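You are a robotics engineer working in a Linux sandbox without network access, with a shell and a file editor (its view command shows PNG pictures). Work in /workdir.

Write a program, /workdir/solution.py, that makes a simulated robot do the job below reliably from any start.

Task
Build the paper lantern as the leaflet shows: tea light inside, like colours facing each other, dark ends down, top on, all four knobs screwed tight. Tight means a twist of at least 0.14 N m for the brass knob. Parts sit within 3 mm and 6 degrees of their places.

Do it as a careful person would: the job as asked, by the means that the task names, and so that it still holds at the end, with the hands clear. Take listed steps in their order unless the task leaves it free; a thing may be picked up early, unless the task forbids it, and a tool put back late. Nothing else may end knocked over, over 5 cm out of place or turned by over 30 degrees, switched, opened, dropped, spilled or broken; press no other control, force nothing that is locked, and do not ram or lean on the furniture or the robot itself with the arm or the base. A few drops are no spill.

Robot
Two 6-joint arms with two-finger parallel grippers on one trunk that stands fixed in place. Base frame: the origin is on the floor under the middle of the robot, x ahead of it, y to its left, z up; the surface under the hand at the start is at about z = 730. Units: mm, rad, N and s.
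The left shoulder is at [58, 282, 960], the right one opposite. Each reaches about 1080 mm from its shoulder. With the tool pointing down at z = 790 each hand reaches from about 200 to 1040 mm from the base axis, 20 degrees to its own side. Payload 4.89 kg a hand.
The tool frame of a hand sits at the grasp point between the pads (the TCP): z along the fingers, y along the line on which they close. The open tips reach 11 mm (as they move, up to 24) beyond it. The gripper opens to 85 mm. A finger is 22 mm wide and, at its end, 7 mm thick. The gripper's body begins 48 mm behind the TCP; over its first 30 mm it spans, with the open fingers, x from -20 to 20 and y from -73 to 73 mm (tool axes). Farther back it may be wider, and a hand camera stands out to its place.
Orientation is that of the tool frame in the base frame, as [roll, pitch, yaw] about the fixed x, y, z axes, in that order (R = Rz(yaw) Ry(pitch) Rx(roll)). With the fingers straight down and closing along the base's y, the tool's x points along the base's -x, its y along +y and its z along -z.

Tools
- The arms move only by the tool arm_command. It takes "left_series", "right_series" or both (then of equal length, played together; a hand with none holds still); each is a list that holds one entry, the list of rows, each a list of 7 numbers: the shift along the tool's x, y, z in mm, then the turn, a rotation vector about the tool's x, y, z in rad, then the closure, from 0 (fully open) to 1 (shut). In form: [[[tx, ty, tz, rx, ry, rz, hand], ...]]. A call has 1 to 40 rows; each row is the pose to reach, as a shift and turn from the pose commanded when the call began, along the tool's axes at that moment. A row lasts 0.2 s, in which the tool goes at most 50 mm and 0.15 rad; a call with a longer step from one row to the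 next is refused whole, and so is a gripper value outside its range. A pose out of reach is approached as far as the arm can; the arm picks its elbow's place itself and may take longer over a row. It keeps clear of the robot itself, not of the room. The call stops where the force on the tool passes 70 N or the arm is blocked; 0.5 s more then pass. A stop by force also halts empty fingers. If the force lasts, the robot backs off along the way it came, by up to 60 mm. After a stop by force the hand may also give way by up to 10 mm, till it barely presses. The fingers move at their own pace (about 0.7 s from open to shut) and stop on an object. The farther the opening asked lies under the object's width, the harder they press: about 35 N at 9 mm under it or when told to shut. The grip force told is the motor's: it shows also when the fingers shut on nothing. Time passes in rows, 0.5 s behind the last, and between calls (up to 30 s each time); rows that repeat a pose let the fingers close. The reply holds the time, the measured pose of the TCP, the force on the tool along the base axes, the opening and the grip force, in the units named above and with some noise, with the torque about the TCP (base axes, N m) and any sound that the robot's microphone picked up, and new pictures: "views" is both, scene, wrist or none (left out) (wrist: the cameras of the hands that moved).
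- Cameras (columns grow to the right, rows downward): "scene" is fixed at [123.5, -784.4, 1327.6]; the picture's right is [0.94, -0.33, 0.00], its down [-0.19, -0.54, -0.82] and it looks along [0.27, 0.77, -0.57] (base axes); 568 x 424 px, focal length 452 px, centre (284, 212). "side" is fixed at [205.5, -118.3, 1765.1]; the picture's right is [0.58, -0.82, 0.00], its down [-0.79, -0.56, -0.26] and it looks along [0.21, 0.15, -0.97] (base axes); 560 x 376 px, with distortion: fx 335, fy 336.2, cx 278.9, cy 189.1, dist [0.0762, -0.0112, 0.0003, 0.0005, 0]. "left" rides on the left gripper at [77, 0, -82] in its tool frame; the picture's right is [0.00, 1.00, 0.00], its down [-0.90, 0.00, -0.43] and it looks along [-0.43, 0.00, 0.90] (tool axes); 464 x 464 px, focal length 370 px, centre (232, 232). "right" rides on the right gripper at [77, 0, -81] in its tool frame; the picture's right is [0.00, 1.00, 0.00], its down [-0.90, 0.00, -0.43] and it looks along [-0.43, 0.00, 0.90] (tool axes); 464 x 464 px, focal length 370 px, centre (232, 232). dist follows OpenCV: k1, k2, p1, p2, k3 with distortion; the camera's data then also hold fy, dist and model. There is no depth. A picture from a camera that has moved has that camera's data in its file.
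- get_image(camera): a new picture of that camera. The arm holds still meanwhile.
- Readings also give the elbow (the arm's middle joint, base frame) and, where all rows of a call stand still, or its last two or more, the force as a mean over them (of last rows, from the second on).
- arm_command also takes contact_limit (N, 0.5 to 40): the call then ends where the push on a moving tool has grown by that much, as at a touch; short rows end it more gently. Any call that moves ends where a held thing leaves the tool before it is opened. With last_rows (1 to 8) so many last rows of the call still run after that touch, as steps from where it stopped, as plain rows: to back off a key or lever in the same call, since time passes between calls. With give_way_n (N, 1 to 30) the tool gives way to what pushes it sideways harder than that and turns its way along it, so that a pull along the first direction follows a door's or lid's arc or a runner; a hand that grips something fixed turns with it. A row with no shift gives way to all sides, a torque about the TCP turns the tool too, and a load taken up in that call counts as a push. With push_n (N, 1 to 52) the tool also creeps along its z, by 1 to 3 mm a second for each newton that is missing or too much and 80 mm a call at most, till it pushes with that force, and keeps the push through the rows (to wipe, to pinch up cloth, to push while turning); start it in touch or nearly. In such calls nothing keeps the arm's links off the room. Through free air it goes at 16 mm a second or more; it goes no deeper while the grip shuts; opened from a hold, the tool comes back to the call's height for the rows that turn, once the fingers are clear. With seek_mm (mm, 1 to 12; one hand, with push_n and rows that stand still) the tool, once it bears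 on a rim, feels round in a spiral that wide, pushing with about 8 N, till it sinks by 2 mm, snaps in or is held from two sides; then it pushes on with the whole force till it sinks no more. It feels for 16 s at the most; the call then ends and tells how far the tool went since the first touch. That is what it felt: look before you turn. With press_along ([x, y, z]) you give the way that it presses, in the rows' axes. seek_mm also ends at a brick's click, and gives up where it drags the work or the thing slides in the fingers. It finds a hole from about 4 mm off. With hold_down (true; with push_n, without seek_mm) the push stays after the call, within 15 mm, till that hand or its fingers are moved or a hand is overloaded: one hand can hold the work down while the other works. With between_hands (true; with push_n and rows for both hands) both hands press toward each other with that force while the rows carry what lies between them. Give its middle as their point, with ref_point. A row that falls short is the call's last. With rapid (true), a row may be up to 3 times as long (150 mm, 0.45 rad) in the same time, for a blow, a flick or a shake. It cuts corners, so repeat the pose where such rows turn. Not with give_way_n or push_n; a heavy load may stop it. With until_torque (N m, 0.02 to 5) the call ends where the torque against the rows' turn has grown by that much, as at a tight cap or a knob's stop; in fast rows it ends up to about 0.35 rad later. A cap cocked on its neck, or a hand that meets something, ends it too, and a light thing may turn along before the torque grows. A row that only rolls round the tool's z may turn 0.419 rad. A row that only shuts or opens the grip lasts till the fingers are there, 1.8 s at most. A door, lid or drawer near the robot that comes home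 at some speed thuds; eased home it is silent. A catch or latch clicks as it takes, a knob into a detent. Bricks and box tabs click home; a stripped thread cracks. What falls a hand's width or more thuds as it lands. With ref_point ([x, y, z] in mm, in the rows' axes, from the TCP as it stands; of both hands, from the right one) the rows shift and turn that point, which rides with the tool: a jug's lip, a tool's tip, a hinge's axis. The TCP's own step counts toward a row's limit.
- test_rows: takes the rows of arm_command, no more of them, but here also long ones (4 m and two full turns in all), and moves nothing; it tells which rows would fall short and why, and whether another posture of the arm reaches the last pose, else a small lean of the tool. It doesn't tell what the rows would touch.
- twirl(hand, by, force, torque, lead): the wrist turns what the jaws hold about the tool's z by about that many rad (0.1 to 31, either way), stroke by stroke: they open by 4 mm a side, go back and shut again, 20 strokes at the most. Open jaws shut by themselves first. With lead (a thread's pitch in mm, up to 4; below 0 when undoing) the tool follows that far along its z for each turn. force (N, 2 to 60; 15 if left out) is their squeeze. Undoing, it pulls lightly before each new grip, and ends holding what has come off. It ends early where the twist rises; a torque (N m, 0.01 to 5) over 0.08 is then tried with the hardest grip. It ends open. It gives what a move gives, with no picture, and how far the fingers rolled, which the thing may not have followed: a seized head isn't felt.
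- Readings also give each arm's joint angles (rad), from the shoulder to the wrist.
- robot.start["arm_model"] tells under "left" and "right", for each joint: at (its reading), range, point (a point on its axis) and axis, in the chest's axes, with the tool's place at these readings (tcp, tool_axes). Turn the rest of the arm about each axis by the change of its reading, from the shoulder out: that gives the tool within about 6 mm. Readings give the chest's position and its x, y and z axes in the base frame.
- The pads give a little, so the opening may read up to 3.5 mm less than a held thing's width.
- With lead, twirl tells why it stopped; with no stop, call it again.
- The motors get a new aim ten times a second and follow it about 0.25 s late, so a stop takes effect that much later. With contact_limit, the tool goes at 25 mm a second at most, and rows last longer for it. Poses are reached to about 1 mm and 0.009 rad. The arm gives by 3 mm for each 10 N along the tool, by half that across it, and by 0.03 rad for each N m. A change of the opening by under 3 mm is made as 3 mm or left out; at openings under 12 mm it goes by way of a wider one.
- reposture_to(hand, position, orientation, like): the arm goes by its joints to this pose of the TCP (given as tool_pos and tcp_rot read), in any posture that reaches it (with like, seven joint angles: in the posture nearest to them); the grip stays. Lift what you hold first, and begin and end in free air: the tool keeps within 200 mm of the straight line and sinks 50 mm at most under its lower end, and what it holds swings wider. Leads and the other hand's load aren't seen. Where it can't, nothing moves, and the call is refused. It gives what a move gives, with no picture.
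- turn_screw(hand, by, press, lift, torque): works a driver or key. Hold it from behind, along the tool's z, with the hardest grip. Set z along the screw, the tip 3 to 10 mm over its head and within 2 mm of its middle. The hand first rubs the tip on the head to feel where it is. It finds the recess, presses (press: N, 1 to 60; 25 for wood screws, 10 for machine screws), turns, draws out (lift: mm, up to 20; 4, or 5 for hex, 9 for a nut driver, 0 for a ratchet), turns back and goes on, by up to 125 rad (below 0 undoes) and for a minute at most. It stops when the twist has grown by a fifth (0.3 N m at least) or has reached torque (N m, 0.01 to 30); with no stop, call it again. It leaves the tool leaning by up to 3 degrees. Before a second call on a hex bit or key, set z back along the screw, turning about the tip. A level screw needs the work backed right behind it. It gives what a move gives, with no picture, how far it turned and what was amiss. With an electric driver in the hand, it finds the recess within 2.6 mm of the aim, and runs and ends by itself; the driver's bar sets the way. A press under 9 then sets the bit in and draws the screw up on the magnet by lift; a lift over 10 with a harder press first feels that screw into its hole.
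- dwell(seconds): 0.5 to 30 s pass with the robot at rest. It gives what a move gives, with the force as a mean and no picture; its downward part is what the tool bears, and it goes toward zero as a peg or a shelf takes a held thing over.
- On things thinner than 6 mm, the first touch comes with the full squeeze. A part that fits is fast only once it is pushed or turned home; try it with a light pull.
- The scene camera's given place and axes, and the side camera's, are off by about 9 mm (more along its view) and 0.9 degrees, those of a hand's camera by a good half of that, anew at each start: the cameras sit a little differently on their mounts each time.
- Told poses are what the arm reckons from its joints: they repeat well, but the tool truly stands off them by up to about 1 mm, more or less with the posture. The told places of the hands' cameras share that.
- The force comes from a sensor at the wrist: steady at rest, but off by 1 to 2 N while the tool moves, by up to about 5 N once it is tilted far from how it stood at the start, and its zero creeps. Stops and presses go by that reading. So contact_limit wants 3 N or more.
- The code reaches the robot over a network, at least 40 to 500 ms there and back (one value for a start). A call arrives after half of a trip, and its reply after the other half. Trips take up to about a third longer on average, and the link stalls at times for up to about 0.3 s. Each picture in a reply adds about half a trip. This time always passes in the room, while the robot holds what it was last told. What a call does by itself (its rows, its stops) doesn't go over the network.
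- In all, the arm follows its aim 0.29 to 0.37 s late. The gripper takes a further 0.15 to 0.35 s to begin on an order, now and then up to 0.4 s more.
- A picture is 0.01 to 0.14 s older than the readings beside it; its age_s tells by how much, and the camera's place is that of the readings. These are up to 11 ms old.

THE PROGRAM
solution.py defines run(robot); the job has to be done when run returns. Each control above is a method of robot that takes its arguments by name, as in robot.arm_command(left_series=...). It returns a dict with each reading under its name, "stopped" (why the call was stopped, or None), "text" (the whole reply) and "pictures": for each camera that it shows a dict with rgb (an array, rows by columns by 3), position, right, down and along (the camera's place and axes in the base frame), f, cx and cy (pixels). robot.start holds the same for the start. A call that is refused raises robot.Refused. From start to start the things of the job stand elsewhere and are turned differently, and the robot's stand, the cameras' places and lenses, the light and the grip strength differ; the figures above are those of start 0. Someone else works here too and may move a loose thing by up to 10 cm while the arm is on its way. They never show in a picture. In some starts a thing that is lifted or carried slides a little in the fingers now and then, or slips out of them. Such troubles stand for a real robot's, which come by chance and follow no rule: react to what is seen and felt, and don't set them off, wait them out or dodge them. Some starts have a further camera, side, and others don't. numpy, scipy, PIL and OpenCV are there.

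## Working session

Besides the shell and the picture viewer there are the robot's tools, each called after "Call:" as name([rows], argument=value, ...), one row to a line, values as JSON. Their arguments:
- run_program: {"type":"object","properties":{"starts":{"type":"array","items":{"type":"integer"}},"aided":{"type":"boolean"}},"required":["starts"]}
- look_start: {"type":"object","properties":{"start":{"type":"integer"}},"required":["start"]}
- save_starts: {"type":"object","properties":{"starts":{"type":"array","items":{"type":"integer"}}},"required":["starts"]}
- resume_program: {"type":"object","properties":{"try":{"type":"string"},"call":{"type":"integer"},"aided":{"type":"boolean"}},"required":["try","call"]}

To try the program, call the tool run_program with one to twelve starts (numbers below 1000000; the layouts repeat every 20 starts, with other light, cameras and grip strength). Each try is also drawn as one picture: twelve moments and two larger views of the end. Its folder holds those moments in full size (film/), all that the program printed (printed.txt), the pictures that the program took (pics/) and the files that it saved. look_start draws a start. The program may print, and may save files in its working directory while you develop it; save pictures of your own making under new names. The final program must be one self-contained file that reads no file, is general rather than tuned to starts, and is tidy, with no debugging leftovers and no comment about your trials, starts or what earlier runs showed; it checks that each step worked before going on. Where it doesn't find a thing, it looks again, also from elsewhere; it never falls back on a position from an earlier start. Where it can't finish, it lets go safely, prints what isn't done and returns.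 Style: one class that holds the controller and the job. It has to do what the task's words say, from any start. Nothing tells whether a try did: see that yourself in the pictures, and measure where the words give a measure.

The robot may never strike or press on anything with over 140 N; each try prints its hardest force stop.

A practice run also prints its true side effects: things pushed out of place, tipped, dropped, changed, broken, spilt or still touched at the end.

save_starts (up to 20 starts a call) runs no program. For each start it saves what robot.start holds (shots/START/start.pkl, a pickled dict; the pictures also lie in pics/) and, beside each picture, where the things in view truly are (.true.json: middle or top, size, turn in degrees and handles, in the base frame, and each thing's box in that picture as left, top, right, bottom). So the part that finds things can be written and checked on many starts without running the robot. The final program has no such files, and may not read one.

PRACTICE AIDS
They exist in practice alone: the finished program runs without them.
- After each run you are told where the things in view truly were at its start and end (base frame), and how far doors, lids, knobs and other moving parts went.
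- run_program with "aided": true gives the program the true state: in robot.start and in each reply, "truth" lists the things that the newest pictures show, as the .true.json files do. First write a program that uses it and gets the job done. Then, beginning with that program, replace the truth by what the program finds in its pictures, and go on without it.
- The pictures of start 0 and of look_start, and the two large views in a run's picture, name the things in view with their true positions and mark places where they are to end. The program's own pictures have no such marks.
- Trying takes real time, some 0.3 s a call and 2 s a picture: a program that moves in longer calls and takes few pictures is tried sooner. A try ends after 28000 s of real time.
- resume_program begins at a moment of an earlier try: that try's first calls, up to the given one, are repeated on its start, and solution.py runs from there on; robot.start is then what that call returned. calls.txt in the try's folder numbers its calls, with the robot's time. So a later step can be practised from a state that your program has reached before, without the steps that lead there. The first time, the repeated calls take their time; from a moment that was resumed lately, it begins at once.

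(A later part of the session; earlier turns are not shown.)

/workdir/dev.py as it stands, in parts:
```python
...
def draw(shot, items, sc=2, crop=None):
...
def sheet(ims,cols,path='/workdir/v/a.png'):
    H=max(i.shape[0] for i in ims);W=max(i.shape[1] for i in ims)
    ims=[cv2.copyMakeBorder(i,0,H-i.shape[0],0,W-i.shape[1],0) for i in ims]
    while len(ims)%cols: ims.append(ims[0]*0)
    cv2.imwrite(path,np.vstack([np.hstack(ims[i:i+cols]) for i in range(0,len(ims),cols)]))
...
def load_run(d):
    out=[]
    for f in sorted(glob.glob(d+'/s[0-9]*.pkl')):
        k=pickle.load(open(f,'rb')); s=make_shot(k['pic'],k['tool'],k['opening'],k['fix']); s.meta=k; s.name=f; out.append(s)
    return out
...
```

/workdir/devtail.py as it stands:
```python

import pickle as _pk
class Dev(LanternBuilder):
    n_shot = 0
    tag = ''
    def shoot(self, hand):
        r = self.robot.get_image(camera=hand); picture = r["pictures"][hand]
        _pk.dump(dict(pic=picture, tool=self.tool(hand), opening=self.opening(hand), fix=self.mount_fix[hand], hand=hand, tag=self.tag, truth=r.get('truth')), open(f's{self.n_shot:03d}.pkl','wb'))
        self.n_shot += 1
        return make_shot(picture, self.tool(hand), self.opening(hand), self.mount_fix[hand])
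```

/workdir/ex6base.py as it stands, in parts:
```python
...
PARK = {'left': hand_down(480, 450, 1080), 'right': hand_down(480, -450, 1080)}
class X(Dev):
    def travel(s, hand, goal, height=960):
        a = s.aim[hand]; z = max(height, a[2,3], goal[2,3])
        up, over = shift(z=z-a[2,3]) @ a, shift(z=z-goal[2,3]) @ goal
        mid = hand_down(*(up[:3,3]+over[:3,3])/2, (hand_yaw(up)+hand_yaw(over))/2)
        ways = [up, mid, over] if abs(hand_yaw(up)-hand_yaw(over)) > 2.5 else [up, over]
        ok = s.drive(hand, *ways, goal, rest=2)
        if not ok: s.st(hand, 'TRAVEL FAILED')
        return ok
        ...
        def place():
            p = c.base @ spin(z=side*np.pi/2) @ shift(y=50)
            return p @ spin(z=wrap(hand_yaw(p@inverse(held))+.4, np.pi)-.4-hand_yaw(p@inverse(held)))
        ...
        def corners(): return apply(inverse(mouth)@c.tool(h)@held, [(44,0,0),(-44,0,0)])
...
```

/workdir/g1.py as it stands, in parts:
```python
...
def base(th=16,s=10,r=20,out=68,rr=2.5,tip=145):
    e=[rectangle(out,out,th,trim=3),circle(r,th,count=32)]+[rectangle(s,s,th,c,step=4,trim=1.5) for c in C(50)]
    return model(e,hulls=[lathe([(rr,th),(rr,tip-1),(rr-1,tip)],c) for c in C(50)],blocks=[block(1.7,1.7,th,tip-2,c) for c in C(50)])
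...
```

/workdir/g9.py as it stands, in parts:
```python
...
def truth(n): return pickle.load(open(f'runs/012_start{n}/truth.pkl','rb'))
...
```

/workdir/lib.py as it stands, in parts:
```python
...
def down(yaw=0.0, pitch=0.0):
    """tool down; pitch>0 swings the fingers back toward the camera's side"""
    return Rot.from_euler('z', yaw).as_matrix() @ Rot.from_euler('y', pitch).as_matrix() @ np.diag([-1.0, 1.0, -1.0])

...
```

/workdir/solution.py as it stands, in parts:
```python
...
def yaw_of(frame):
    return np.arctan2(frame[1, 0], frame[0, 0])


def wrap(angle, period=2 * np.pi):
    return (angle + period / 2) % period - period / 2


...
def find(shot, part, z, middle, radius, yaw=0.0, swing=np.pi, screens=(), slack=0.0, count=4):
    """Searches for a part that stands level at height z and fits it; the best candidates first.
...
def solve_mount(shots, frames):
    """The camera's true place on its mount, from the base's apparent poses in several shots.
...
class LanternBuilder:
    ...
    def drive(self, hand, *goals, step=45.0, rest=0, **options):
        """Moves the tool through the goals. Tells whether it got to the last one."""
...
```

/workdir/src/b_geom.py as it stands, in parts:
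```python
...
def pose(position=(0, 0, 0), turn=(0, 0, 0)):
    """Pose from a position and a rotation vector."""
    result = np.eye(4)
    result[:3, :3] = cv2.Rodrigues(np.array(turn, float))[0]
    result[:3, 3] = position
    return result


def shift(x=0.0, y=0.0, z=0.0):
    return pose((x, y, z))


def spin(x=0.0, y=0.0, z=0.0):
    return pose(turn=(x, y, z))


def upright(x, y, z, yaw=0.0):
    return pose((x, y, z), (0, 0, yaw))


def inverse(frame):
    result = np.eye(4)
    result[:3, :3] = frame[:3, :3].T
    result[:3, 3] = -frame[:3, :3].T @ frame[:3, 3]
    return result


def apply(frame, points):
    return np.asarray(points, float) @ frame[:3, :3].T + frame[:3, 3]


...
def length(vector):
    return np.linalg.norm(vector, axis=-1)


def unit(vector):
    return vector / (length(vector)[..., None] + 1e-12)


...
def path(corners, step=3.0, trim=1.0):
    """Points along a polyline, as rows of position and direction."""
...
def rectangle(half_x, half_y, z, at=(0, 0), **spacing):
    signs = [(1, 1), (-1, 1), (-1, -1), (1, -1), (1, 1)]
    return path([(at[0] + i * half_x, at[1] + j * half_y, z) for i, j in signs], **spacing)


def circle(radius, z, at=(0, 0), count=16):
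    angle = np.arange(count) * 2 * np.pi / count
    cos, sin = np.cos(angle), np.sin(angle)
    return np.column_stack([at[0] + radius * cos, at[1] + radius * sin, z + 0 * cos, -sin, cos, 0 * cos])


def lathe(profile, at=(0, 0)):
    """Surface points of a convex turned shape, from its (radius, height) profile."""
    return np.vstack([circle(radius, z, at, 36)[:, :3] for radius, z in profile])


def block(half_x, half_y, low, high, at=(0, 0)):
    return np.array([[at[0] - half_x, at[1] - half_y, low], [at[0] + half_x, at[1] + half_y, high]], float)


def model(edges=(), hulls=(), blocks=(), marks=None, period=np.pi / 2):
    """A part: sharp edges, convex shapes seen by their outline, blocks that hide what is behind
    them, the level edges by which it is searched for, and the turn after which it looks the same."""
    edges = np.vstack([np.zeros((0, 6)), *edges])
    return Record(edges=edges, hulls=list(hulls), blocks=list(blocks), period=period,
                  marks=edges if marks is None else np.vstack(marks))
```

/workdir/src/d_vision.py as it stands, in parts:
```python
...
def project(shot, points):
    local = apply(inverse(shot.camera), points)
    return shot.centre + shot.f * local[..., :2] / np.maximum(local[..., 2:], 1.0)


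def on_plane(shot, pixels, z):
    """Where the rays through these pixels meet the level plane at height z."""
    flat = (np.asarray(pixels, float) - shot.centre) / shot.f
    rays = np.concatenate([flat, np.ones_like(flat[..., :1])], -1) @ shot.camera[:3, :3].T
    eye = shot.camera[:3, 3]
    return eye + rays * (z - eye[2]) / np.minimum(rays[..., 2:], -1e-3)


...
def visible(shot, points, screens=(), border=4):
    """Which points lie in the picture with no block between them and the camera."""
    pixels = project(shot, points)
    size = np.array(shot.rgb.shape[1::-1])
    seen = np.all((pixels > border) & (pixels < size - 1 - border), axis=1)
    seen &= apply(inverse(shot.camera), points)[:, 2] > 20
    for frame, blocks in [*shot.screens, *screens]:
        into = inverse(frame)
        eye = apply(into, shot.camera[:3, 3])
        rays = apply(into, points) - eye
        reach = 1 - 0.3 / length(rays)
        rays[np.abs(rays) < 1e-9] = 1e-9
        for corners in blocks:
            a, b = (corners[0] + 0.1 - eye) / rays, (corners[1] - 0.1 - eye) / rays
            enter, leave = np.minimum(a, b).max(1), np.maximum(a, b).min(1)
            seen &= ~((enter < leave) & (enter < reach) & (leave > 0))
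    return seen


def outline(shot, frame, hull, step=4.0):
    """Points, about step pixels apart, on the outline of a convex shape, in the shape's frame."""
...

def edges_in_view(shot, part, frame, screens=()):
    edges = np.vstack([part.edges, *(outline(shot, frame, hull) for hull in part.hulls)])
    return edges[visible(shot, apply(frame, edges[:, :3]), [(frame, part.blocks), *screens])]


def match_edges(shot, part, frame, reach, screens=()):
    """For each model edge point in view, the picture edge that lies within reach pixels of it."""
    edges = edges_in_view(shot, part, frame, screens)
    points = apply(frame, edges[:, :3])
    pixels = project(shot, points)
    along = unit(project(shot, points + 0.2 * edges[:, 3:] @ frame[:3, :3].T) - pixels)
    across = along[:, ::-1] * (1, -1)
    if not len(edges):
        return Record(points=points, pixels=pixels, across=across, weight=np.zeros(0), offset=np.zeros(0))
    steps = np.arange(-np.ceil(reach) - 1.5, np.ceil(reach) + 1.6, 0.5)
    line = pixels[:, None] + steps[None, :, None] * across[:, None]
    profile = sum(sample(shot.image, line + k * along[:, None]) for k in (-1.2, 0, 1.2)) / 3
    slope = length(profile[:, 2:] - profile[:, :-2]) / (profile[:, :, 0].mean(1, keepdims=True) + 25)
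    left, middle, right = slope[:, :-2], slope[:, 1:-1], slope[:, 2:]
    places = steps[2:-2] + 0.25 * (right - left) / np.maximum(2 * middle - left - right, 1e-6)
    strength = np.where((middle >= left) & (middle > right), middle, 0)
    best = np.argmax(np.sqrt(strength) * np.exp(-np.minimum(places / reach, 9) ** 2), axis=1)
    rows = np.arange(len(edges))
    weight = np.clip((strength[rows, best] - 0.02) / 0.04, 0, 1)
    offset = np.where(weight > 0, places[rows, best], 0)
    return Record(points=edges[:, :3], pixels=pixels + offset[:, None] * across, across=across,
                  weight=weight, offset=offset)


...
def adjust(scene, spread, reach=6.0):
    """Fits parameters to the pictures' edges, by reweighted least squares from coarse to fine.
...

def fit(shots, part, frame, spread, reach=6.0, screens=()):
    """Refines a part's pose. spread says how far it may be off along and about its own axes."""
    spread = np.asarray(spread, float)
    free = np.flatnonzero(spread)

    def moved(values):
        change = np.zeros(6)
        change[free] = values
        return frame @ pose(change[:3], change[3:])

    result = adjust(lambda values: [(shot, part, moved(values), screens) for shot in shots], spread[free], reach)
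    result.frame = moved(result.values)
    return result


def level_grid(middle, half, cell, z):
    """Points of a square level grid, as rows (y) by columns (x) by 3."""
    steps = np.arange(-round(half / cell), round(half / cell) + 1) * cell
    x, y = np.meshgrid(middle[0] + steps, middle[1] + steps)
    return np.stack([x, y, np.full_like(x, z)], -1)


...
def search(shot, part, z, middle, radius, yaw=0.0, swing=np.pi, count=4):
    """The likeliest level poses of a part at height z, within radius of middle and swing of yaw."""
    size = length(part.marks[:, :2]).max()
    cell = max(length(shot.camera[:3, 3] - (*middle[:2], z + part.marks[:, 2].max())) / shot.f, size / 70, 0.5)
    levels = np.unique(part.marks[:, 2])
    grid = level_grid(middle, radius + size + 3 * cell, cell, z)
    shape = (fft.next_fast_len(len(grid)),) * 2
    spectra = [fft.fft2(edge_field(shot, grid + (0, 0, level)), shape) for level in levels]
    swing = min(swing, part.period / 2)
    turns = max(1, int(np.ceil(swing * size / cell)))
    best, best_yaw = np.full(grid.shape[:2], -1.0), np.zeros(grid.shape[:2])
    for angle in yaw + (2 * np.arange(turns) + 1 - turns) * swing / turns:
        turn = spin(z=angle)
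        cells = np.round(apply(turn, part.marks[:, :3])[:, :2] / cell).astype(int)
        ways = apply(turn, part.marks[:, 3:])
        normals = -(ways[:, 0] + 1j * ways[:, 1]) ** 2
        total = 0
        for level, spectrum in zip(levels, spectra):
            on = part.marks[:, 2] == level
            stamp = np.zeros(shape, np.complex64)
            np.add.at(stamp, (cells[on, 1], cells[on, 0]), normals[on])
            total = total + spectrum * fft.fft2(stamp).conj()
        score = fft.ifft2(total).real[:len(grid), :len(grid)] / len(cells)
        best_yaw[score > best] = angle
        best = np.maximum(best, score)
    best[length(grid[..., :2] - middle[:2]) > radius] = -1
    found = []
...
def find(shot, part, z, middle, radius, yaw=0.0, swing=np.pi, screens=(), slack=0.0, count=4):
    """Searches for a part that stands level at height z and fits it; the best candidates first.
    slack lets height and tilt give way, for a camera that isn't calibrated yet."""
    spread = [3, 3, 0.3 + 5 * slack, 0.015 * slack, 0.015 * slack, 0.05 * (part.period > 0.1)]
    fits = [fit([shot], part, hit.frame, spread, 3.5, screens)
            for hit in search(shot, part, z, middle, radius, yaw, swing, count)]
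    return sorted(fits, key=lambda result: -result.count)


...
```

View /workdir/v/a.png

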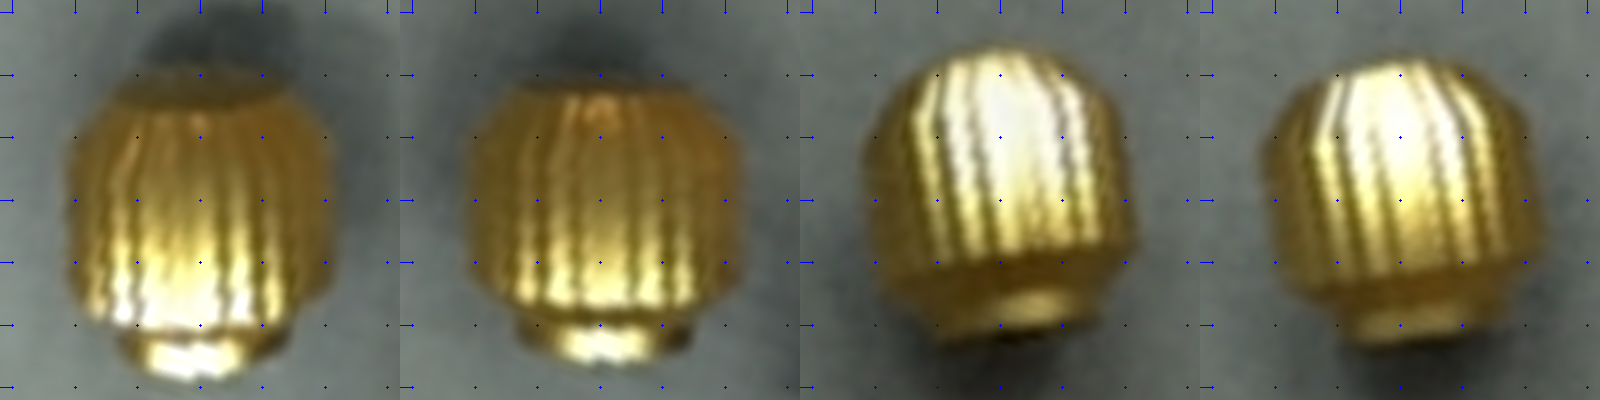

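```bash
cd /workdir && mkdir -p old1 && cp src/* old1/ && python3 - <<'E'
import re
s=open('src/b_geom.py').read()
i=s.index('def model(')
s=s[:i]+'''def model(edges=(), hulls=(), blocks=(), marks=None, period=np.pi / 2, **handling):
    """A shape: its sharp edges, convex pieces seen by their outline, blocks that fill it, the level
    edges by which it is searched for, and the turn after which it looks the same (0 if round)."""
    edges = np.vstack([np.zeros((0, 6)), *edges])
    return Record(edges=edges, hulls=list(hulls), solids=[(np.eye(4), np.array(blocks))], period=period,
                  marks=edges if marks is None else np.vstack(marks), **handling)


def solids_of(part, frame):
    return [(frame @ place, blocks) for place, blocks in part.solids]


def assembly(pieces):
    """One shape from several, each given with its pose in the whole."""
    def carried(lines, place):
        return np.hstack([apply(place, lines[:, :3]), lines[:, 3:] @ place[:3, :3].T])

    whole = model([carried(part.edges, place) for part, place in pieces],
                  [apply(place, hull) for part, place in pieces for hull in part.hulls],
                  marks=[carried(part.marks, place) for part, place in pieces])
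    whole.solids = [solid for part, place in pieces for solid in solids_of(part, place)]
    return whole


def skin(solids, step):
    """Points all over the solids, about step apart."""
    points = []
    for frame, blocks in solids:
        for low, high in blocks:
            ranges = [np.linspace(a, b, int(np.ceil((b - a) / step)) + 1) for a, b in zip(low, high)]
            grid = np.stack(np.meshgrid(*ranges), -1).reshape(-1, 3)
            points.append(apply(frame, grid[np.any((grid == low) | (grid == high), axis=1)]))
    return np.vstack(points)


def gap(frame, blocks, points):
    """The least distance from the points to the blocks."""
    local = apply(inverse(frame), points)[:, None]
    return length(np.maximum(np.maximum(blocks[:, 0] - local, local - blocks[:, 1]), 0)).min(initial=np.inf)
'''
open('src/b_geom.py','w').write(s)
E
cat > src/c_parts.py <<'E'


# --------------------------------------------------------------------------------------- parts
# A part's frame has its origin in the middle of its foot and z up. A part that is handled also has:
# width (between the fingers, along its y), grip (the TCP's height over its foot), waist (the
# height at which it is taken when it has to be turned up) and height.

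TABLE_HEIGHT = 730.0
CORNERS = [(50, 50), (50, -50), (-50, 50), (-50, -50)]
BASE_HEIGHT, SOCKET_FLOOR, ROD_HEIGHT = 22.0, 17.0, 144.5
POST_HEIGHT, PANEL_HEIGHT, PLATE_HEIGHT, HANDLE_HEIGHT = 110.0, 104.0, 8.0, 46.0
LIGHT_HEIGHT, KNOB_HEIGHT, BOARD_HEIGHT, RACK_HEIGHT = 17.0, 21.5, 8.0, 36.0
WALL_HEIGHT = SOCKET_FLOOR + POST_HEIGHT
RACK_SLOTS = [(0, y, BOARD_HEIGHT) for y in (-67.5, -22.5, 22.5, 67.5)]
THREAD_PITCH = 0.8


def base_model():
    face = [rectangle(68, 68, BASE_HEIGHT, trim=3), circle(20, BASE_HEIGHT, count=32),
            *(rectangle(9.8, 9.8, BASE_HEIGHT, at, step=4, trim=1.5) for at in CORNERS)]
    rod = [(2.3, BASE_HEIGHT), (2.3, ROD_HEIGHT - 15), (2.5, ROD_HEIGHT - 1.3), (1.2, ROD_HEIGHT)]
    blocks = [block(68, 68, 0, SOCKET_FLOOR), *(block(1.5, 1.5, SOCKET_FLOOR, ROD_HEIGHT - 1, at) for at in CORNERS)]
    return model(face, [lathe(rod, at) for at in CORNERS], blocks, name="base")


def light_model():
    return model([circle(19, LIGHT_HEIGHT, count=48)], blocks=[block(13, 13, 0, LIGHT_HEIGHT), block(3, 3, 0, 35)],
                 period=0, name="tea light", width=38.0, grip=30.0, waist=9.0, height=36.0)


def post_model():
    quarter = [(8.8, 1.75), (8.8, 8.8), (1.75, 8.8), (1.75, 4.9), (-1.75, 4.9)]
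    ring = np.vstack([apply(spin(z=k * np.pi / 2), [(x, y, 0) for x, y in quarter]) for k in range(4)])
    ring = np.vstack([ring, ring[:1]])
    head = [path(ring + (0, 0, POST_HEIGHT), 1.5, 0.7), circle(3.25, POST_HEIGHT)]
    sides = [path([(x, y, 0), (x, y, POST_HEIGHT)], 6, 2) for x, y, _ in ring[:-1] if max(abs(x), abs(y)) > 8]
    blocks = [block(4.9, 4.9, 0, POST_HEIGHT),
              *(block(3.52, 3.52, 0, POST_HEIGHT, 0.1055 * np.array(at)) for at in CORNERS)]
    return model([*head, *sides, path(ring, 1.5, 0.7)], blocks=blocks, marks=head,
                 name="post", width=17.6, grip=POST_HEIGHT, waist=90.0, height=POST_HEIGHT)


def panel_model():
    head = [path([(-44, y, PANEL_HEIGHT), (44, y, PANEL_HEIGHT)], 2.5) for y in (-1.15, 1.15)]
    rest = [path([(-44, y, PANEL_HEIGHT), (-44, y, 0), (44, y, 0), (44, y, PANEL_HEIGHT)], 4) for y in (-1.15, 1.15)]
    ends = [path([(x, -1, z), (x, 1, z)], 0.3, 0.4) for x in (-44, 44) for z in (0, PANEL_HEIGHT)]
    return model([*head, *rest, *ends], blocks=[block(44, 1.15, 0, PANEL_HEIGHT)], marks=head, period=np.pi,
                 name="panel", width=2.3, grip=PANEL_HEIGHT - 4, height=PANEL_HEIGHT)


def top_model():
    face = [rectangle(68, 68, PLATE_HEIGHT, trim=3), rectangle(36, 36, PLATE_HEIGHT, trim=3),
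            *(circle(3.05, PLATE_HEIGHT, at) for at in CORNERS)]
    ring = circle(1, 0, count=24)[:, :2]
    bar = [(x, y, HANDLE_HEIGHT - 7 + z) for x in (-49, 49) for y, z in 4.6 * np.sign(ring.round(6)) + 2.4 * ring]
    blocks = [block(51, 6, HANDLE_HEIGHT - 13, HANDLE_HEIGHT - 1),
              *(block(7, 7, PLATE_HEIGHT, HANDLE_HEIGHT - 13, (x, 0)) for x in (-43, 43)),
              *(block(16, 68, 0, PLATE_HEIGHT, (x, 0)) for x in (-52, 52)),
              *(block(68, 16, 0, PLATE_HEIGHT, (0, y)) for y in (-52, 52))]
    return model(face, [np.array(bar)], blocks, [*face, rectangle(51, 7, HANDLE_HEIGHT - 4, trim=3)], np.pi,
                 name="top", width=14.0, grip=HANDLE_HEIGHT + 2, height=HANDLE_HEIGHT)


def knob_model():
    collar, body = lathe([(7, 0), (7, 3.2)]), lathe([(7.6, 3), (10.6, 6), (10.6, 15.5), (6.9, KNOB_HEIGHT)])
    return model([circle(6.8, KNOB_HEIGHT, count=20), circle(6.8, 0, count=20)], [collar, body],
                 [block(7.2, 7.2, 4, 17), block(4.8, 4.8, 0, KNOB_HEIGHT)], period=0,
                 name="knob", width=21.0, grip=28.0, waist=11.0, height=KNOB_HEIGHT)


def holder_model():
    pegs = [block(2, 2, 0, top, (x, y)) for x in (-75, -25, 25, 75) for y, top in ((62, 38), (-65, 14))]
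    hulls = [lathe([(1.8, BOARD_HEIGHT), (1.8, 38)], (x, 62)) for x in (-75, -25, 25, 75)]
    return model([rectangle(99.6, 94.8, BOARD_HEIGHT, trim=3)], hulls, [block(99.6, 94.8, 0, BOARD_HEIGHT), *pegs],
                 period=np.pi, name="post holder")


def rack_model():
    faces = [rectangle(64.8, 95, BOARD_HEIGHT, trim=3), rectangle(55, 85, RACK_HEIGHT, trim=3)]
    return model(faces, blocks=[block(64.8, 95, 0, BOARD_HEIGHT), block(55, 85, 0, RACK_HEIGHT)],
                 period=np.pi, name="panel rack")


BASE, LIGHT, POST, PANEL, TOP = base_model(), light_model(), post_model(), panel_model(), top_model()
KNOB, HOLDER, RACK = knob_model(), holder_model(), rack_model()


# ------------------------------------------------------------------------------------ the hand

HANDS = ("left", "right")
FULL_OPENING = 85.0
FINGER_HALF_WIDTH = 11.0
CAMERA_PLACE = np.array([77.0, 0.0, -82.0])
CAMERA_LEAN = 0.445


def hand_down(x, y, z, yaw=0.0, lean=0.0):
    """A tool pose with the fingers down. At yaw 0 the camera is on the robot's side; a positive
    lean tips the wrist away from the camera's side."""
    return upright(x, y, z, yaw) @ spin(y=np.pi + lean)


def hand_yaw(tool):
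    return np.arctan2(-tool[0, 1], tool[1, 1])


def viewpoint(target, height, yaw=0.0, lean=CAMERA_LEAN):
    """The tool pose at the given height from which the camera has target in the middle of its picture."""
    tool = hand_down(0, 0, height, yaw, lean)
    eye, along = apply(tool, CAMERA_PLACE), tool[:3, :3] @ (-np.sin(CAMERA_LEAN), 0, np.cos(CAMERA_LEAN))
    return shift(*(target - eye - along * (target[2] - eye[2]) / along[2])) @ tool


def tip_depth(opening):
    """How far the finger tips reach beyond the TCP."""
    return np.sqrt(57.0 ** 2 - (opening / 2 - 6.3) ** 2) - 33.0


def finger_blocks(opening):
    tip = tip_depth(opening)
    return np.array([block(half_x, half_y, low, high, (0, side * (opening / 2 + half_y - 0.5)))
                     for side in (-1, 1)
                     for half_x, half_y, low, high in ((12, 4.5, tip - 39, tip + 1), (10, 8, tip - 39, tip - 5),
                                                       (19, 16, -90, tip - 37))])


def hand_blocks(opening):
    """Fingers, body, camera with its bracket, and wrist."""
    return np.array([*finger_blocks(opening), block(20, 65, -105, -48), block(48, 40, -200, -85, (-9, 0)),
                     block(50, 15, -115, -72, (52, 0)), block(70, 70, -330, -200)])
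E
python3 - <<'E'
s=open('/workdir/src/d_vision.py').read()
s=s.replace('''        for corners in blocks:
            a, b = (corners[0] + 0.1 - eye) / rays, (corners[1] - 0.1 - eye) / rays
            enter, leave = np.minimum(a, b).max(1), np.maximum(a, b).min(1)
            seen &= ~((enter < leave) & (enter < reach) & (leave > 0))
''','''        a, b = (blocks[:, :1] + 0.1 - eye) / rays, (blocks[:, 1:] - 0.1 - eye) / rays
        enter, leave = np.minimum(a, b).max(2), np.maximum(a, b).min(2)
        seen &= ~np.any((enter < leave) & (enter < reach) & (leave > 0), axis=0)
''')
i=s.index('def edges_in_view'); j=s.index('def match_edges')
s=s[:i]+'''def edges_in_view(shot, part, frame, screens=()):
    """The part's sharp edges and the outline of its convex pieces, where nothing hides them."""
    rims = [outline(shot, frame, hull) for hull in part.hulls]
    shapes = [project(shot, apply(frame, rim[:, :3])).astype(np.float32) for rim in rims]
    for k, (rim, shape) in enumerate(zip(rims, shapes)):
        others = shapes[:k] + shapes[k + 1:]
        rims[k] = rim[[all(cv2.pointPolygonTest(other, pixel, False) < 0 for other in others)
                       for pixel in shape.tolist()]]
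    edges = np.vstack([part.edges, *rims])
    return edges[visible(shot, apply(frame, edges[:, :3]), [*solids_of(part, frame), *screens])]


'''+s[j:]
i=s.index('def fit('); j=s.index('def level_grid')
s=s[:i]+'''def fit(shots, part, frame, spread, reach=6.0, screens=(), pivot=0.0):
    """Refines a part's pose. spread says how far it may be off along its own axes, and about them
    at the height pivot."""
    spread = np.asarray(spread, float)
    free = np.flatnonzero(spread)

    def moved(values):
        change = np.zeros(6)
        change[free] = values
        return frame @ shift(z=pivot) @ pose(change[:3], change[3:]) @ shift(z=-pivot)

    result = adjust(lambda values: [(shot, part, moved(values), screens) for shot in shots], spread[free], reach)
    result.frame = moved(result.values)
    return result


'''+s[j:]
s=s.replace("    levels = np.unique(part.marks[:, 2])\n","    heights = np.round(part.marks[:, 2] / 2) * 2\n    levels = np.unique(heights)\n").replace("on = part.marks[:, 2] == level","on = heights == level")
s=s.replace("0.05 * (part.period > 0.1)","0.05 * (part.period > 0)")
open('/workdir/src/d_vision.py','w').write(s)
E
cat > src/e_things.py <<'E'


def brass_blobs(shot):
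    """The middle and the width, in pixels, of each compact patch of brass colour."""
    rgb = cv2.GaussianBlur(shot.rgb, (0, 0), 1.0)
    grey = rgb.reshape(-1, 3)[np.ptp(rgb, axis=2).ravel() < 0.25 * rgb.max(axis=2).ravel()]
    red, green, blue = np.moveaxis(rgb / unit(np.median(grey, axis=0)), 2, 0)
    yellow = (np.minimum(red, green) - blue) / (red + green + blue + 20)
    blobs = []
    for threshold in (0.19, 0.15, 0.11):
        mask = cv2.morphologyEx((yellow > threshold).astype(np.uint8), cv2.MORPH_CLOSE, np.ones((3, 3)))
        for contour in cv2.findContours(mask, cv2.RETR_EXTERNAL, cv2.CHAIN_APPROX_SIMPLE)[0]:
            middle, sides, _ = cv2.minAreaRect(contour)
            if min(sides) > max(9, 0.65 * max(sides)) and all(length(at - middle) > 4 for at, _ in blobs):
                blobs.append((np.array(middle), np.mean(sides) + 1))
    return blobs
E
cat > g11.py <<'E'
from dev import *
import pickle
for n in (0,2,3,4,5,6,7,8):
    S=load_run(f'runs/012_start{n}'); cal=pickle.load(open(f'runs/012_start{n}/cal.pkl','rb')); T=pickle.load(open(f'runs/012_start{n}/truth.pkl','rb'))
    K=np.array([t['centre'] for t in T if 'knob' in t['name']])
    miss=0;tot=0;good=[];bad=[]
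    for s in S:
        if s.meta['tag']=='calib' or s.meta['hand']!='right': continue
        got=set()
        for at,w in brass_blobs(s):
            p=on_plane(s,at,742); size=w*length(p-s.camera[:3,3])/s.f
            if not 15<size<34: continue
            r=fit([s],KNOB,shift(p[0],p[1],731),[3,3,3,0,0,0],3.5)
            d=length(K[:,:2]-p[:2])
            if d.min()<8: got.add(d.argmin()); good.append(round(float(r.support),2))
            else: bad.append(round(float(r.support),2))
        v=visible(s,K,border=20); tot+=v.sum(); miss+=len(set(np.flatnonzero(v))-got)
    print(n,'miss',miss,'of',tot,'good',sorted(good)[:9],np.median(good),'bad',sorted(bad)[::-1][:8])
E
python3 g11.py
```

```text
0 miss 0 of 27 good [0.39, 0.41, 0.45, 0.46, 0.61, 0.74, 0.76, 0.79, 0.79] 0.81 bad [0.68, 0.41, 0.35]
2 miss 1 of 25 good [0.31, 0.35, 0.35, 0.4, 0.43, 0.48, 0.5, 0.67, 0.71] 0.84 bad []
3 miss 1 of 24 good [0.22, 0.29, 0.34, 0.37, 0.46, 0.59, 0.69, 0.74, 0.75] 0.8 bad [0.49]
4 miss 2 of 35 good [0.26, 0.3, 0.31, 0.35, 0.37, 0.42, 0.47, 0.48, 0.52] 0.81 bad [0.65]
5 miss 0 of 25 good [0.24, 0.38, 0.4, 0.41, 0.42, 0.46, 0.47, 0.48, 0.58] 0.77 bad [0.58, 0.33, 0.19]
6 miss 1 of 23 good [0.3, 0.34, 0.38, 0.38, 0.38, 0.43, 0.49, 0.62, 0.72] 0.79 bad [0.79]
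7 miss 0 of 28 good [0.24, 0.25, 0.4, 0.41, 0.64, 0.74, 0.76, 0.78, 0.78] 0.895 bad [0.22]
8 miss 2 of 28 good [0.23, 0.25, 0.25, 0.26, 0.33, 0.33, 0.37, 0.54, 0.57] 0.64 bad [0.58]
```

```bash
cd /workdir && cat > g12.py <<'E'
from dev import *
import pickle
ims=[];bads=[]
for n in (0,2,3,4,5,6,7,8):
    S=load_run(f'runs/012_start{n}'); T=pickle.load(open(f'runs/012_start{n}/truth.pkl','rb'))
    K=np.array([t['centre'] for t in T if 'knob' in t['name']]); c=0
    for s in S:
        if s.meta['tag']=='calib' or s.meta['hand']!='right': continue
        best={}
        for at,w in brass_blobs(s):
            p=on_plane(s,at,742); size=w*length(p-s.camera[:3,3])/s.f
            if not 15<size<34: continue
            r=fit([s],KNOB,shift(p[0],p[1],731),[3,3,3,0,0,0],3.5)
            d=length(K[:,:2]-p[:2])
            def tile():
                im=draw(s,[(KNOB,r.frame)],4,140); cv2.putText(im,f'{n} {r.support:.2f} {size:.0f}',(2,12),0,.45,(255,255,255)); return im
            if d.min()<12:
                if r.support>best.get(d.argmin(),(0,))[0]: best[d.argmin()]=(r.support,tile())
            elif r.support>.45: bads.append(tile())
        for k,(sup,im) in best.items():
            if sup<.6 and c<4: ims.append(im); c+=1
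sheet(ims+bads,10)
E
python3 g12.py
```

```text
(no output)
```

View /workdir/v/a.png

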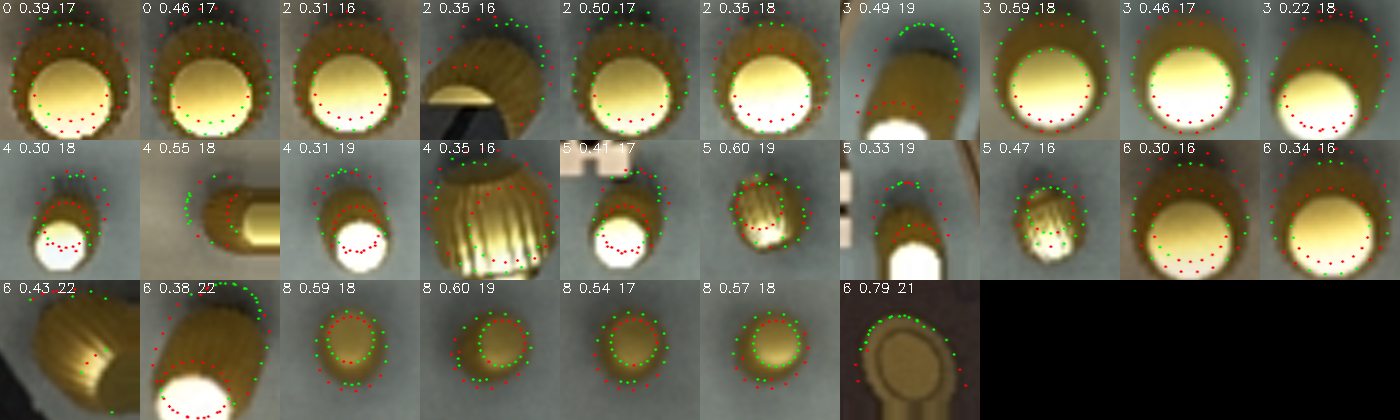

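```bash
cd /workdir && cat > src/e_things.py <<'E'


def brass_spots(shot, z):
    """Where, at height z, the picture shows patches of brass with the size and shape of a knob."""
    rgb = cv2.GaussianBlur(shot.rgb, (0, 0), 0.8)
    grey = rgb[np.ptp(rgb, axis=2) < 0.25 * rgb.max(axis=2)]
    red, green, blue = np.moveaxis(rgb / unit(np.median(grey, axis=0)), 2, 0)
    light = red + green + blue + 20
    yellow = (np.minimum(red, green) - blue) / light
    rows, columns = np.indices(light.shape)
    _, _, stats, seeds = cv2.connectedComponentsWithStats((yellow > 0.16).astype(np.uint8))
    spots = []
    for seed, area in zip(seeds[1:], stats[1:, cv2.CC_STAT_AREA]):
        size = KNOB.width * shot.f / apply(inverse(shot.camera), on_plane(shot, seed, z))[2]
        if not 0.08 < area / size ** 2 < 1.6:
            continue
        away = np.hypot(columns - seed[0], rows - seed[1]) / size
        ring = (away > 0.9) & (away < 1.3)
        metal = (yellow > np.median(yellow[ring]) / 2 + 0.1) | (light > 1.45 * np.median(light[ring]))
        metal = cv2.morphologyEx((metal & (away < 1.1)).astype(np.uint8), cv2.MORPH_CLOSE, np.ones((3, 3)))
        contours = cv2.findContours(metal, cv2.RETR_EXTERNAL, cv2.CHAIN_APPROX_SIMPLE)[0]
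        if contours:
            middle, sides, _ = cv2.minAreaRect(max(contours, key=lambda c: cv2.pointPolygonTest(c, seed, True)))
            spot = on_plane(shot, middle, z)
            if min(sides) > 0.6 * size and max(sides) < 1.6 * size and all(length(spot - s) > 8 for s in spots):
                spots.append(spot)
    return spots


def knob_rests(middle):
    """A knob with this middle standing, standing on its head, and lying in twelve directions."""
    turns = [spin(), spin(y=np.pi), *(spin(z=k * np.pi / 6) @ spin(y=1.5) for k in range(12))]
    return [shift(*middle) @ turn @ shift(z=-KNOB.waist) for turn in turns]
E
cat > g11.py <<'E'
from dev import *
import pickle
ims=[]
for n in (0,2,3,4,5,6,7,8):
    S=load_run(f'runs/012_start{n}'); cal=pickle.load(open(f'runs/012_start{n}/cal.pkl','rb')); T=pickle.load(open(f'runs/012_start{n}/truth.pkl','rb'))
    K=np.array([t['centre'] for t in T if 'knob' in t['name']])
    miss=0;tot=0;err=[];bad=0
    for s in S:
        if s.meta['tag']=='calib' or s.meta['hand']!='right': continue
        got=set()
        for p in brass_spots(s,742):
            d=length(K[:,:2]-p[:2])
            if d.min()<8: got.add(d.argmin()); err.append(length(on_plane(s,project(s,p),K[d.argmin(),2])-K[d.argmin()]))
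            else: bad+=1
        v=visible(s,K,border=20); tot+=v.sum(); miss+=len(set(np.flatnonzero(v))-got)
    print(n,'miss',miss,'of',tot,'bad',bad,'err',np.percentile(err,[50,90,100]))
    Ks=[s for s in S if s.meta['tag']=='knob']
    for k in range(4):
        pair=Ks[2*k:2*k+2]; p=min(brass_spots(pair[0],742),key=lambda p:length(project(pair[0],p)-232))
        t0=time.time(); R=[fit(pair,KNOB,f,[2,2,4,0,0,0] if i<2 else [4,2,2,.2,.03,0],3.5,pivot=11) for i,f in enumerate(knob_rests(p))]
        sup=np.array([r.support for r in R]); b=2+sup[2:].argmax(); opp=max((r.support for r in R[2:] if r.frame[:3,2]@R[b].frame[:3,2]<0))
        print('   ',sup[:2],round(sup[b],2),round(opp,2),apply(R[sup.argmax()].frame,(0,0,11)),K[length(K-p).argmin()],round(time.time()-t0,1))
        if n in(4,5) and k==3 or k==1 and n in (0,8): ims+=[draw(s,[(KNOB,R[sup.argmax()].frame)],5,200) for s in pair]
sheet(ims,8)
E
python3 g11.py
```

```text
0 miss 0 of 27 bad 1 err [1.145 2.051 3.109]
    [0.935 0.935] 0.59 0.56 [ 337.597 -197.692  746.611] [ 338. -197.  749.] 0.1
    [0.883 0.883] 0.51 0.47 [ 544.232 -250.856  739.142] [ 545. -250.  741.] 0.2
    [0.935 0.935] 0.51 0.49 [ 238.796 -392.647  738.767] [ 239. -392.  741.] 0.1
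    [0.925 0.925] 0.54 0.51 [ 224.444 -326.273  739.372] [ 225. -326.  741.] 0.1
2 miss 0 of 25 bad 1 err [1.064 1.778 6.06 ]
    [0.935 0.935] 0.55 0.53 [ 374.734 -155.289  747.475] [ 375. -155.  749.] 0.1
    [0.935 0.935] 0.56 0.56 [ 303.538 -273.383  740.564] [ 304. -273.  741.] 0.1
    [0.913 0.913] 0.56 0.48 [ 575.495 -240.489  740.287] [ 576. -240.  741.] 0.1
    [0.924 0.935] 0.59 0.5 [ 356.251 -383.772  740.035] [ 357. -383.  741.] 0.1
3 miss 0 of 24 bad 0 err [0.656 1.344 5.578]
    [0.935 0.935] 0.54 0.48 [ 425.64  -254.629  748.44 ] [ 425. -255.  749.] 0.1
    [0.858 0.847] 0.48 0.45 [ 638.192 -359.285  741.983] [ 638. -359.  741.] 0.1
    [0.88  0.891] 0.5 0.45 [ 352.532 -454.503  740.602] [ 352. -455.  741.] 0.1
    [0.834 0.845] 0.43 0.42 [ 419.739 -513.096  740.76 ] [ 419. -513.  741.] 0.1
4 miss 0 of 35 bad 1 err [0.924 1.892 6.181]
    [0.935 0.935] 0.55 0.51 [433.543 -93.992 747.287] [433. -94. 749.] 0.2
    [0.935 0.924] 0.54 0.45 [ 641.807 -298.398  741.167] [ 642. -298.  741.] 0.2
    [0.891 0.891] 0.48 0.47 [ 649.545 -175.449  739.671] [ 649. -176.  741.] 0.2
    [0.541 0.534] 0.65 0.56 [ 636.685 -207.691  739.791] [ 636. -208.  740.] 0.3
5 miss 0 of 25 bad 1 err [1.193 2.103 8.038]
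    [0.936 0.936] 0.56 0.51 [ 474.923 -205.42   747.446] [ 475. -205.  749.] 0.2
    [0.904 0.904] 0.52 0.44 [ 676.92  -317.006  740.143] [ 677. -316.  741.] 0.2
    [0.936 0.936] 0.55 0.49 [ 434.155 -430.674  741.206] [ 435. -430.  741.] 0.2
    [0.574 0.574] 0.66 0.52 [ 387.127 -383.054  738.501] [ 387. -383.  740.] 0.3
6 miss 0 of 23 bad 0 err [0.708 1.474 5.456]
    [0.931 0.931] 0.49 0.49 [ 325.736 -254.388  747.584] [ 325. -255.  749.] 0.2
    [0.774 0.753] 0.44 0.44 [ 594.536 -306.897  741.37 ] [ 594. -307.  741.] 0.2
    [0.837 0.837] 0.51 0.46 [ 424.747 -486.821  740.366] [ 424. -487.  741.] 0.2
    [0.872 0.894] 0.49 0.46 [ 250.31  -386.375  740.594] [ 250. -387.  741.] 0.2
7 miss 0 of 28 bad 0 err [0.652 1.323 3.931]
    [0.935 0.935] 0.62 0.52 [ 475.776 -154.636  747.271] [ 475. -155.  749.] 0.1
    [0.935 0.935] 0.57 0.52 [ 445.426 -381.371  740.494] [ 445. -381.  741.] 0.1
    [0.924 0.924] 0.57 0.46 [ 389.59  -252.843  740.369] [ 389. -253.  741.] 0.1
    [0.935 0.935] 0.55 0.51 [ 770.283 -211.283  740.914] [ 770. -211.  741.] 0.1
8 miss 0 of 28 bad 0 err [0.594 1.18  1.419]
    [0.839 0.86 ] 0.47 0.45 [ 375.505 -154.675  747.076] [ 375. -155.  749.] 0.1
    [0.77  0.791] 0.46 0.45 [ 581.967 -259.902  740.115] [ 582. -260.  741.] 0.1
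    [0.691 0.691] 0.5 0.44 [ 298.4   -241.606  741.128] [ 298. -242.  741.] 0.1
    [0.69 0.7 ] 0.44 0.42 [ 279.884 -344.301  740.67 ] [ 280. -344.  741.] 0.1
```

View /workdir/v/a.png

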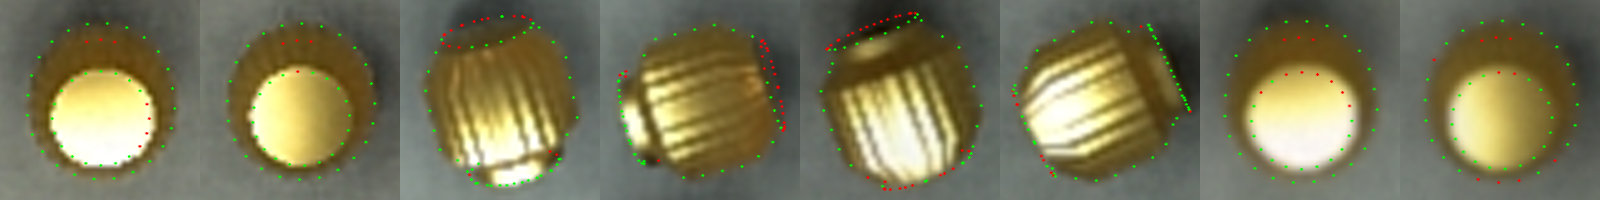

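```bash
cd /workdir && cat > ex10.py <<'E'
def run(robot):
    c = X(robot); c.bases={}; h='right'
    c.drive('left', PARK['left'])
    c.travel(h, viewpoint((500,0,730), 1090)); sv = c.shoot(h)
    B = find(sv, BASE, 730, sv.camera[:3,3], 300, slack=1)[0].frame
    sh=[]; fr=[]
    for yaw, lean, off, z in ((0,0.445,(0,0,0),965),(1.5,0,(0,0,0),960),(0,0,(0,70,0),960),(0,-0.3,(0,0,0),940),(0,0,(0,-70,0),960),(-1.5,0,(0,0,0),960)):
        c.drive(h, viewpoint(B[:3,3]+(0,0,50)+off, z, yaw, lean), rest=2); sh.append(c.shoot(h))
        fr.append(find(sh[-1], BASE, 730, B[:3,3], 25, yaw_of(B), 0.08, slack=1, count=2)[0].frame)
    c.mount_fix[h], c.base, sup = solve_mount(sh, fr); print(c.base[:3,3], min(sup))
    c.travel(h, viewpoint((520,-300,730), 1090)); T=robot.get_image(camera=h)['truth']
    t=[t for t in T if 'knob' in t['name'] and t['tilt']][0]; p=np.array(t['centre'])
    c.tag='lying'; c.travel(h, viewpoint(p, 920)); s=c.shoot(h)
    p=min(brass_spots(s,740),key=lambda q:length(q-p))
    R=max((fit([s],KNOB,f,[4,2,2,.2,.03,0],3.5,pivot=11) for f in knob_rests(p)[2:]),key=lambda r:r.support); a=wrap(np.arctan2(R.frame[1,2],R.frame[0,2]),np.pi)
    for yaw in (a, a-np.sign(a)*np.pi):
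        for lean,z in ((0.445,880),(0,880),(-0.3,880)):
            if not c.travel(h, viewpoint(p, z, yaw, lean), 930): continue
            c.shoot(h)
E
cat src/[a-f]_*.py devtail.py ex6base.py ex10.py > solution.py
```

```text
(no output)
```

Call:
run_program(starts=[24,45], aided=true)

```text
start 24: the program ran to its end; ended at 48 s after 31 calls; force stops 0; side effects: none; picture: runs/013_start24/film.png
truly, at the start (base frame, mm): lantern base middle [463.0, 75.0, 802.0], turned -75.0 degrees; battery tea light middle [487.0, -175.0, 756.0], turned -96.0 degrees; grooved post middle [559.0, -108.0, 793.0], turned -96.0 degrees; grooved post middle [554.0, -158.0, 793.0], turned -96.0 degrees; grooved post middle [549.0, -207.0, 793.0], turned -96.0 degrees; grooved post middle [543.0, -257.0, 793.0], turned -96.0 degrees; orange paper panel middle [427.0, 310.0, 790.0], turned -87.0 degrees; pink paper panel middle [472.0, 312.0, 790.0], turned -87.0 degrees; orange paper panel middle [517.0, 314.0, 790.0], turned -87.0 degrees; pink paper panel middle [562.0, 315.0, 790.0], turned -87.0 degrees; lantern top middle [646.0, 103.0, 753.0], turned -83.0 degrees; brass knob middle [433.0, -94.0, 749.0], turned -96.0 degrees; brass knob middle [642.0, -298.0, 741.0], turned 81.0 degrees; brass knob middle [649.0, -176.0, 741.0], turned 7.0 degrees; brass knob middle [636.0, -208.0, 740.0], turned 104.0 degrees; panel holder middle [494.0, 313.0, 748.0], turned -87.0 degrees
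truly, at the end (base frame, mm): lantern base middle [463.0, 75.0, 802.0], turned -75.0 degrees; battery tea light middle [487.0, -175.0, 756.0], turned -96.0 degrees; grooved post middle [559.0, -108.0, 793.0], turned -96.0 degrees; grooved post middle [554.0, -158.0, 793.0], turned -96.0 degrees; grooved post middle [549.0, -207.0, 793.0], turned -96.0 degrees; grooved post middle [543.0, -257.0, 793.0], turned -96.0 degrees; orange paper panel middle [427.0, 310.0, 790.0], turned -87.0 degrees; pink paper panel middle [472.0, 312.0, 790.0], turned -87.0 degrees; orange paper panel middle [517.0, 314.0, 790.0], turned -87.0 degrees; pink paper panel middle [562.0, 315.0, 790.0], turned -87.0 degrees; lantern top middle [646.0, 103.0, 753.0], turned -83.0 degrees; brass knob middle [433.0, -94.0, 749.0], turned -96.0 degrees; brass knob middle [642.0, -298.0, 741.0], turned 81.0 degrees; brass knob middle [649.0, -176.0, 741.0], turned 7.0 degrees; brass knob middle [636.0, -208.0, 740.0], turned 104.0 degrees; post holder middle [490.0, -176.0, 749.0], turned -96.0 degrees
[462.62  75.24 728.21] 0.94619757

start 45: the program ran to its end; ended at 52 s after 29 calls; force stops 0; side effects: none; picture: runs/013_start45/film.png
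truly, at the start (base frame, mm): lantern base middle [519.0, -44.0, 802.0], turned -66.0 degrees; battery tea light middle [537.0, -280.0, 756.0], turned -90.0 degrees; grooved post middle [602.0, -205.0, 793.0], turned -90.0 degrees; grooved post middle [602.0, -255.0, 793.0], turned -90.0 degrees; grooved post middle [602.0, -305.0, 793.0], turned -90.0 degrees; grooved post middle [602.0, -355.0, 793.0], turned -90.0 degrees; orange paper panel middle [465.0, 178.0, 790.0], turned -89.0 degrees; pink paper panel middle [510.0, 179.0, 790.0], turned -89.0 degrees; orange paper panel middle [555.0, 180.0, 790.0], turned -89.0 degrees; pink paper panel middle [600.0, 181.0, 790.0], turned -89.0 degrees; lantern top middle [700.0, 1.0, 753.0], turned -90.0 degrees; brass knob middle [475.0, -205.0, 749.0], turned -90.0 degrees; brass knob middle [677.0, -316.0, 741.0], turned 102.0 degrees; brass knob middle [435.0, -430.0, 741.0], turned 84.0 degrees; brass knob middle [387.0, -383.0, 740.0], turned -79.0 degrees; panel holder middle [533.0, 180.0, 748.0], turned -89.0 degrees
truly, at the end (base frame, mm): lantern base middle [519.0, -44.0, 802.0], turned -66.0 degrees; battery tea light middle [537.0, -280.0, 756.0], turned -90.0 degrees; grooved post middle [602.0, -205.0, 793.0], turned -90.0 degrees; grooved post middle [602.0, -255.0, 793.0], turned -90.0 degrees; grooved post middle [602.0, -305.0, 793.0], turned -90.0 degrees; grooved post middle [602.0, -355.0, 793.0], turned -90.0 degrees; orange paper panel middle [465.0, 178.0, 790.0], turned -89.0 degrees; pink paper panel middle [510.0, 179.0, 790.0], turned -89.0 degrees; orange paper panel middle [555.0, 180.0, 790.0], turned -89.0 degrees; pink paper panel middle [600.0, 181.0, 790.0], turned -89.0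 degrees; lantern top middle [700.0, 1.0, 753.0], turned -90.0 degrees; brass knob middle [475.0, -205.0, 749.0], turned -90.0 degrees; brass knob middle [677.0, -316.0, 741.0], turned 102.0 degrees; brass knob middle [435.0, -430.0, 741.0], turned 84.0 degrees; brass knob middle [387.0, -383.0, 740.0], turned -79.0 degrees; post holder middle [540.0, -280.0, 749.0], turned -90.0 degrees
[518.75 -44.03 728.93] 0.87066996
    TRAVEL FAILED t 40.3 [ 309.3 -411.   902.9] F [-0.2, -0.1, 0.0] [0.05, -0.02, 0.03] w 85.3  
    TRAVEL FAILED t 46.2 [ 353.5 -394.6  910.2] F [0.3, -0.8, 0.6] [0.15, 0.04, 0.1] w 85.3
```

```bash
cd /workdir && python3 - <<'E'
from dev import *
ims=[]
for n in (24,45):
    S=[s for s in load_run(f'runs/013_start{n}') if s.meta['tag']=='lying']
    r=[cv2.resize(draw(s,[],1)[232-36:232+36,232-36:232+36],None,fx=3,fy=3,interpolation=cv2.INTER_CUBIC) for s in S]
    ims+=r+[r[0]*0]*(7-len(r))
sheet(ims,7)
E
```

```text
(no output)
```

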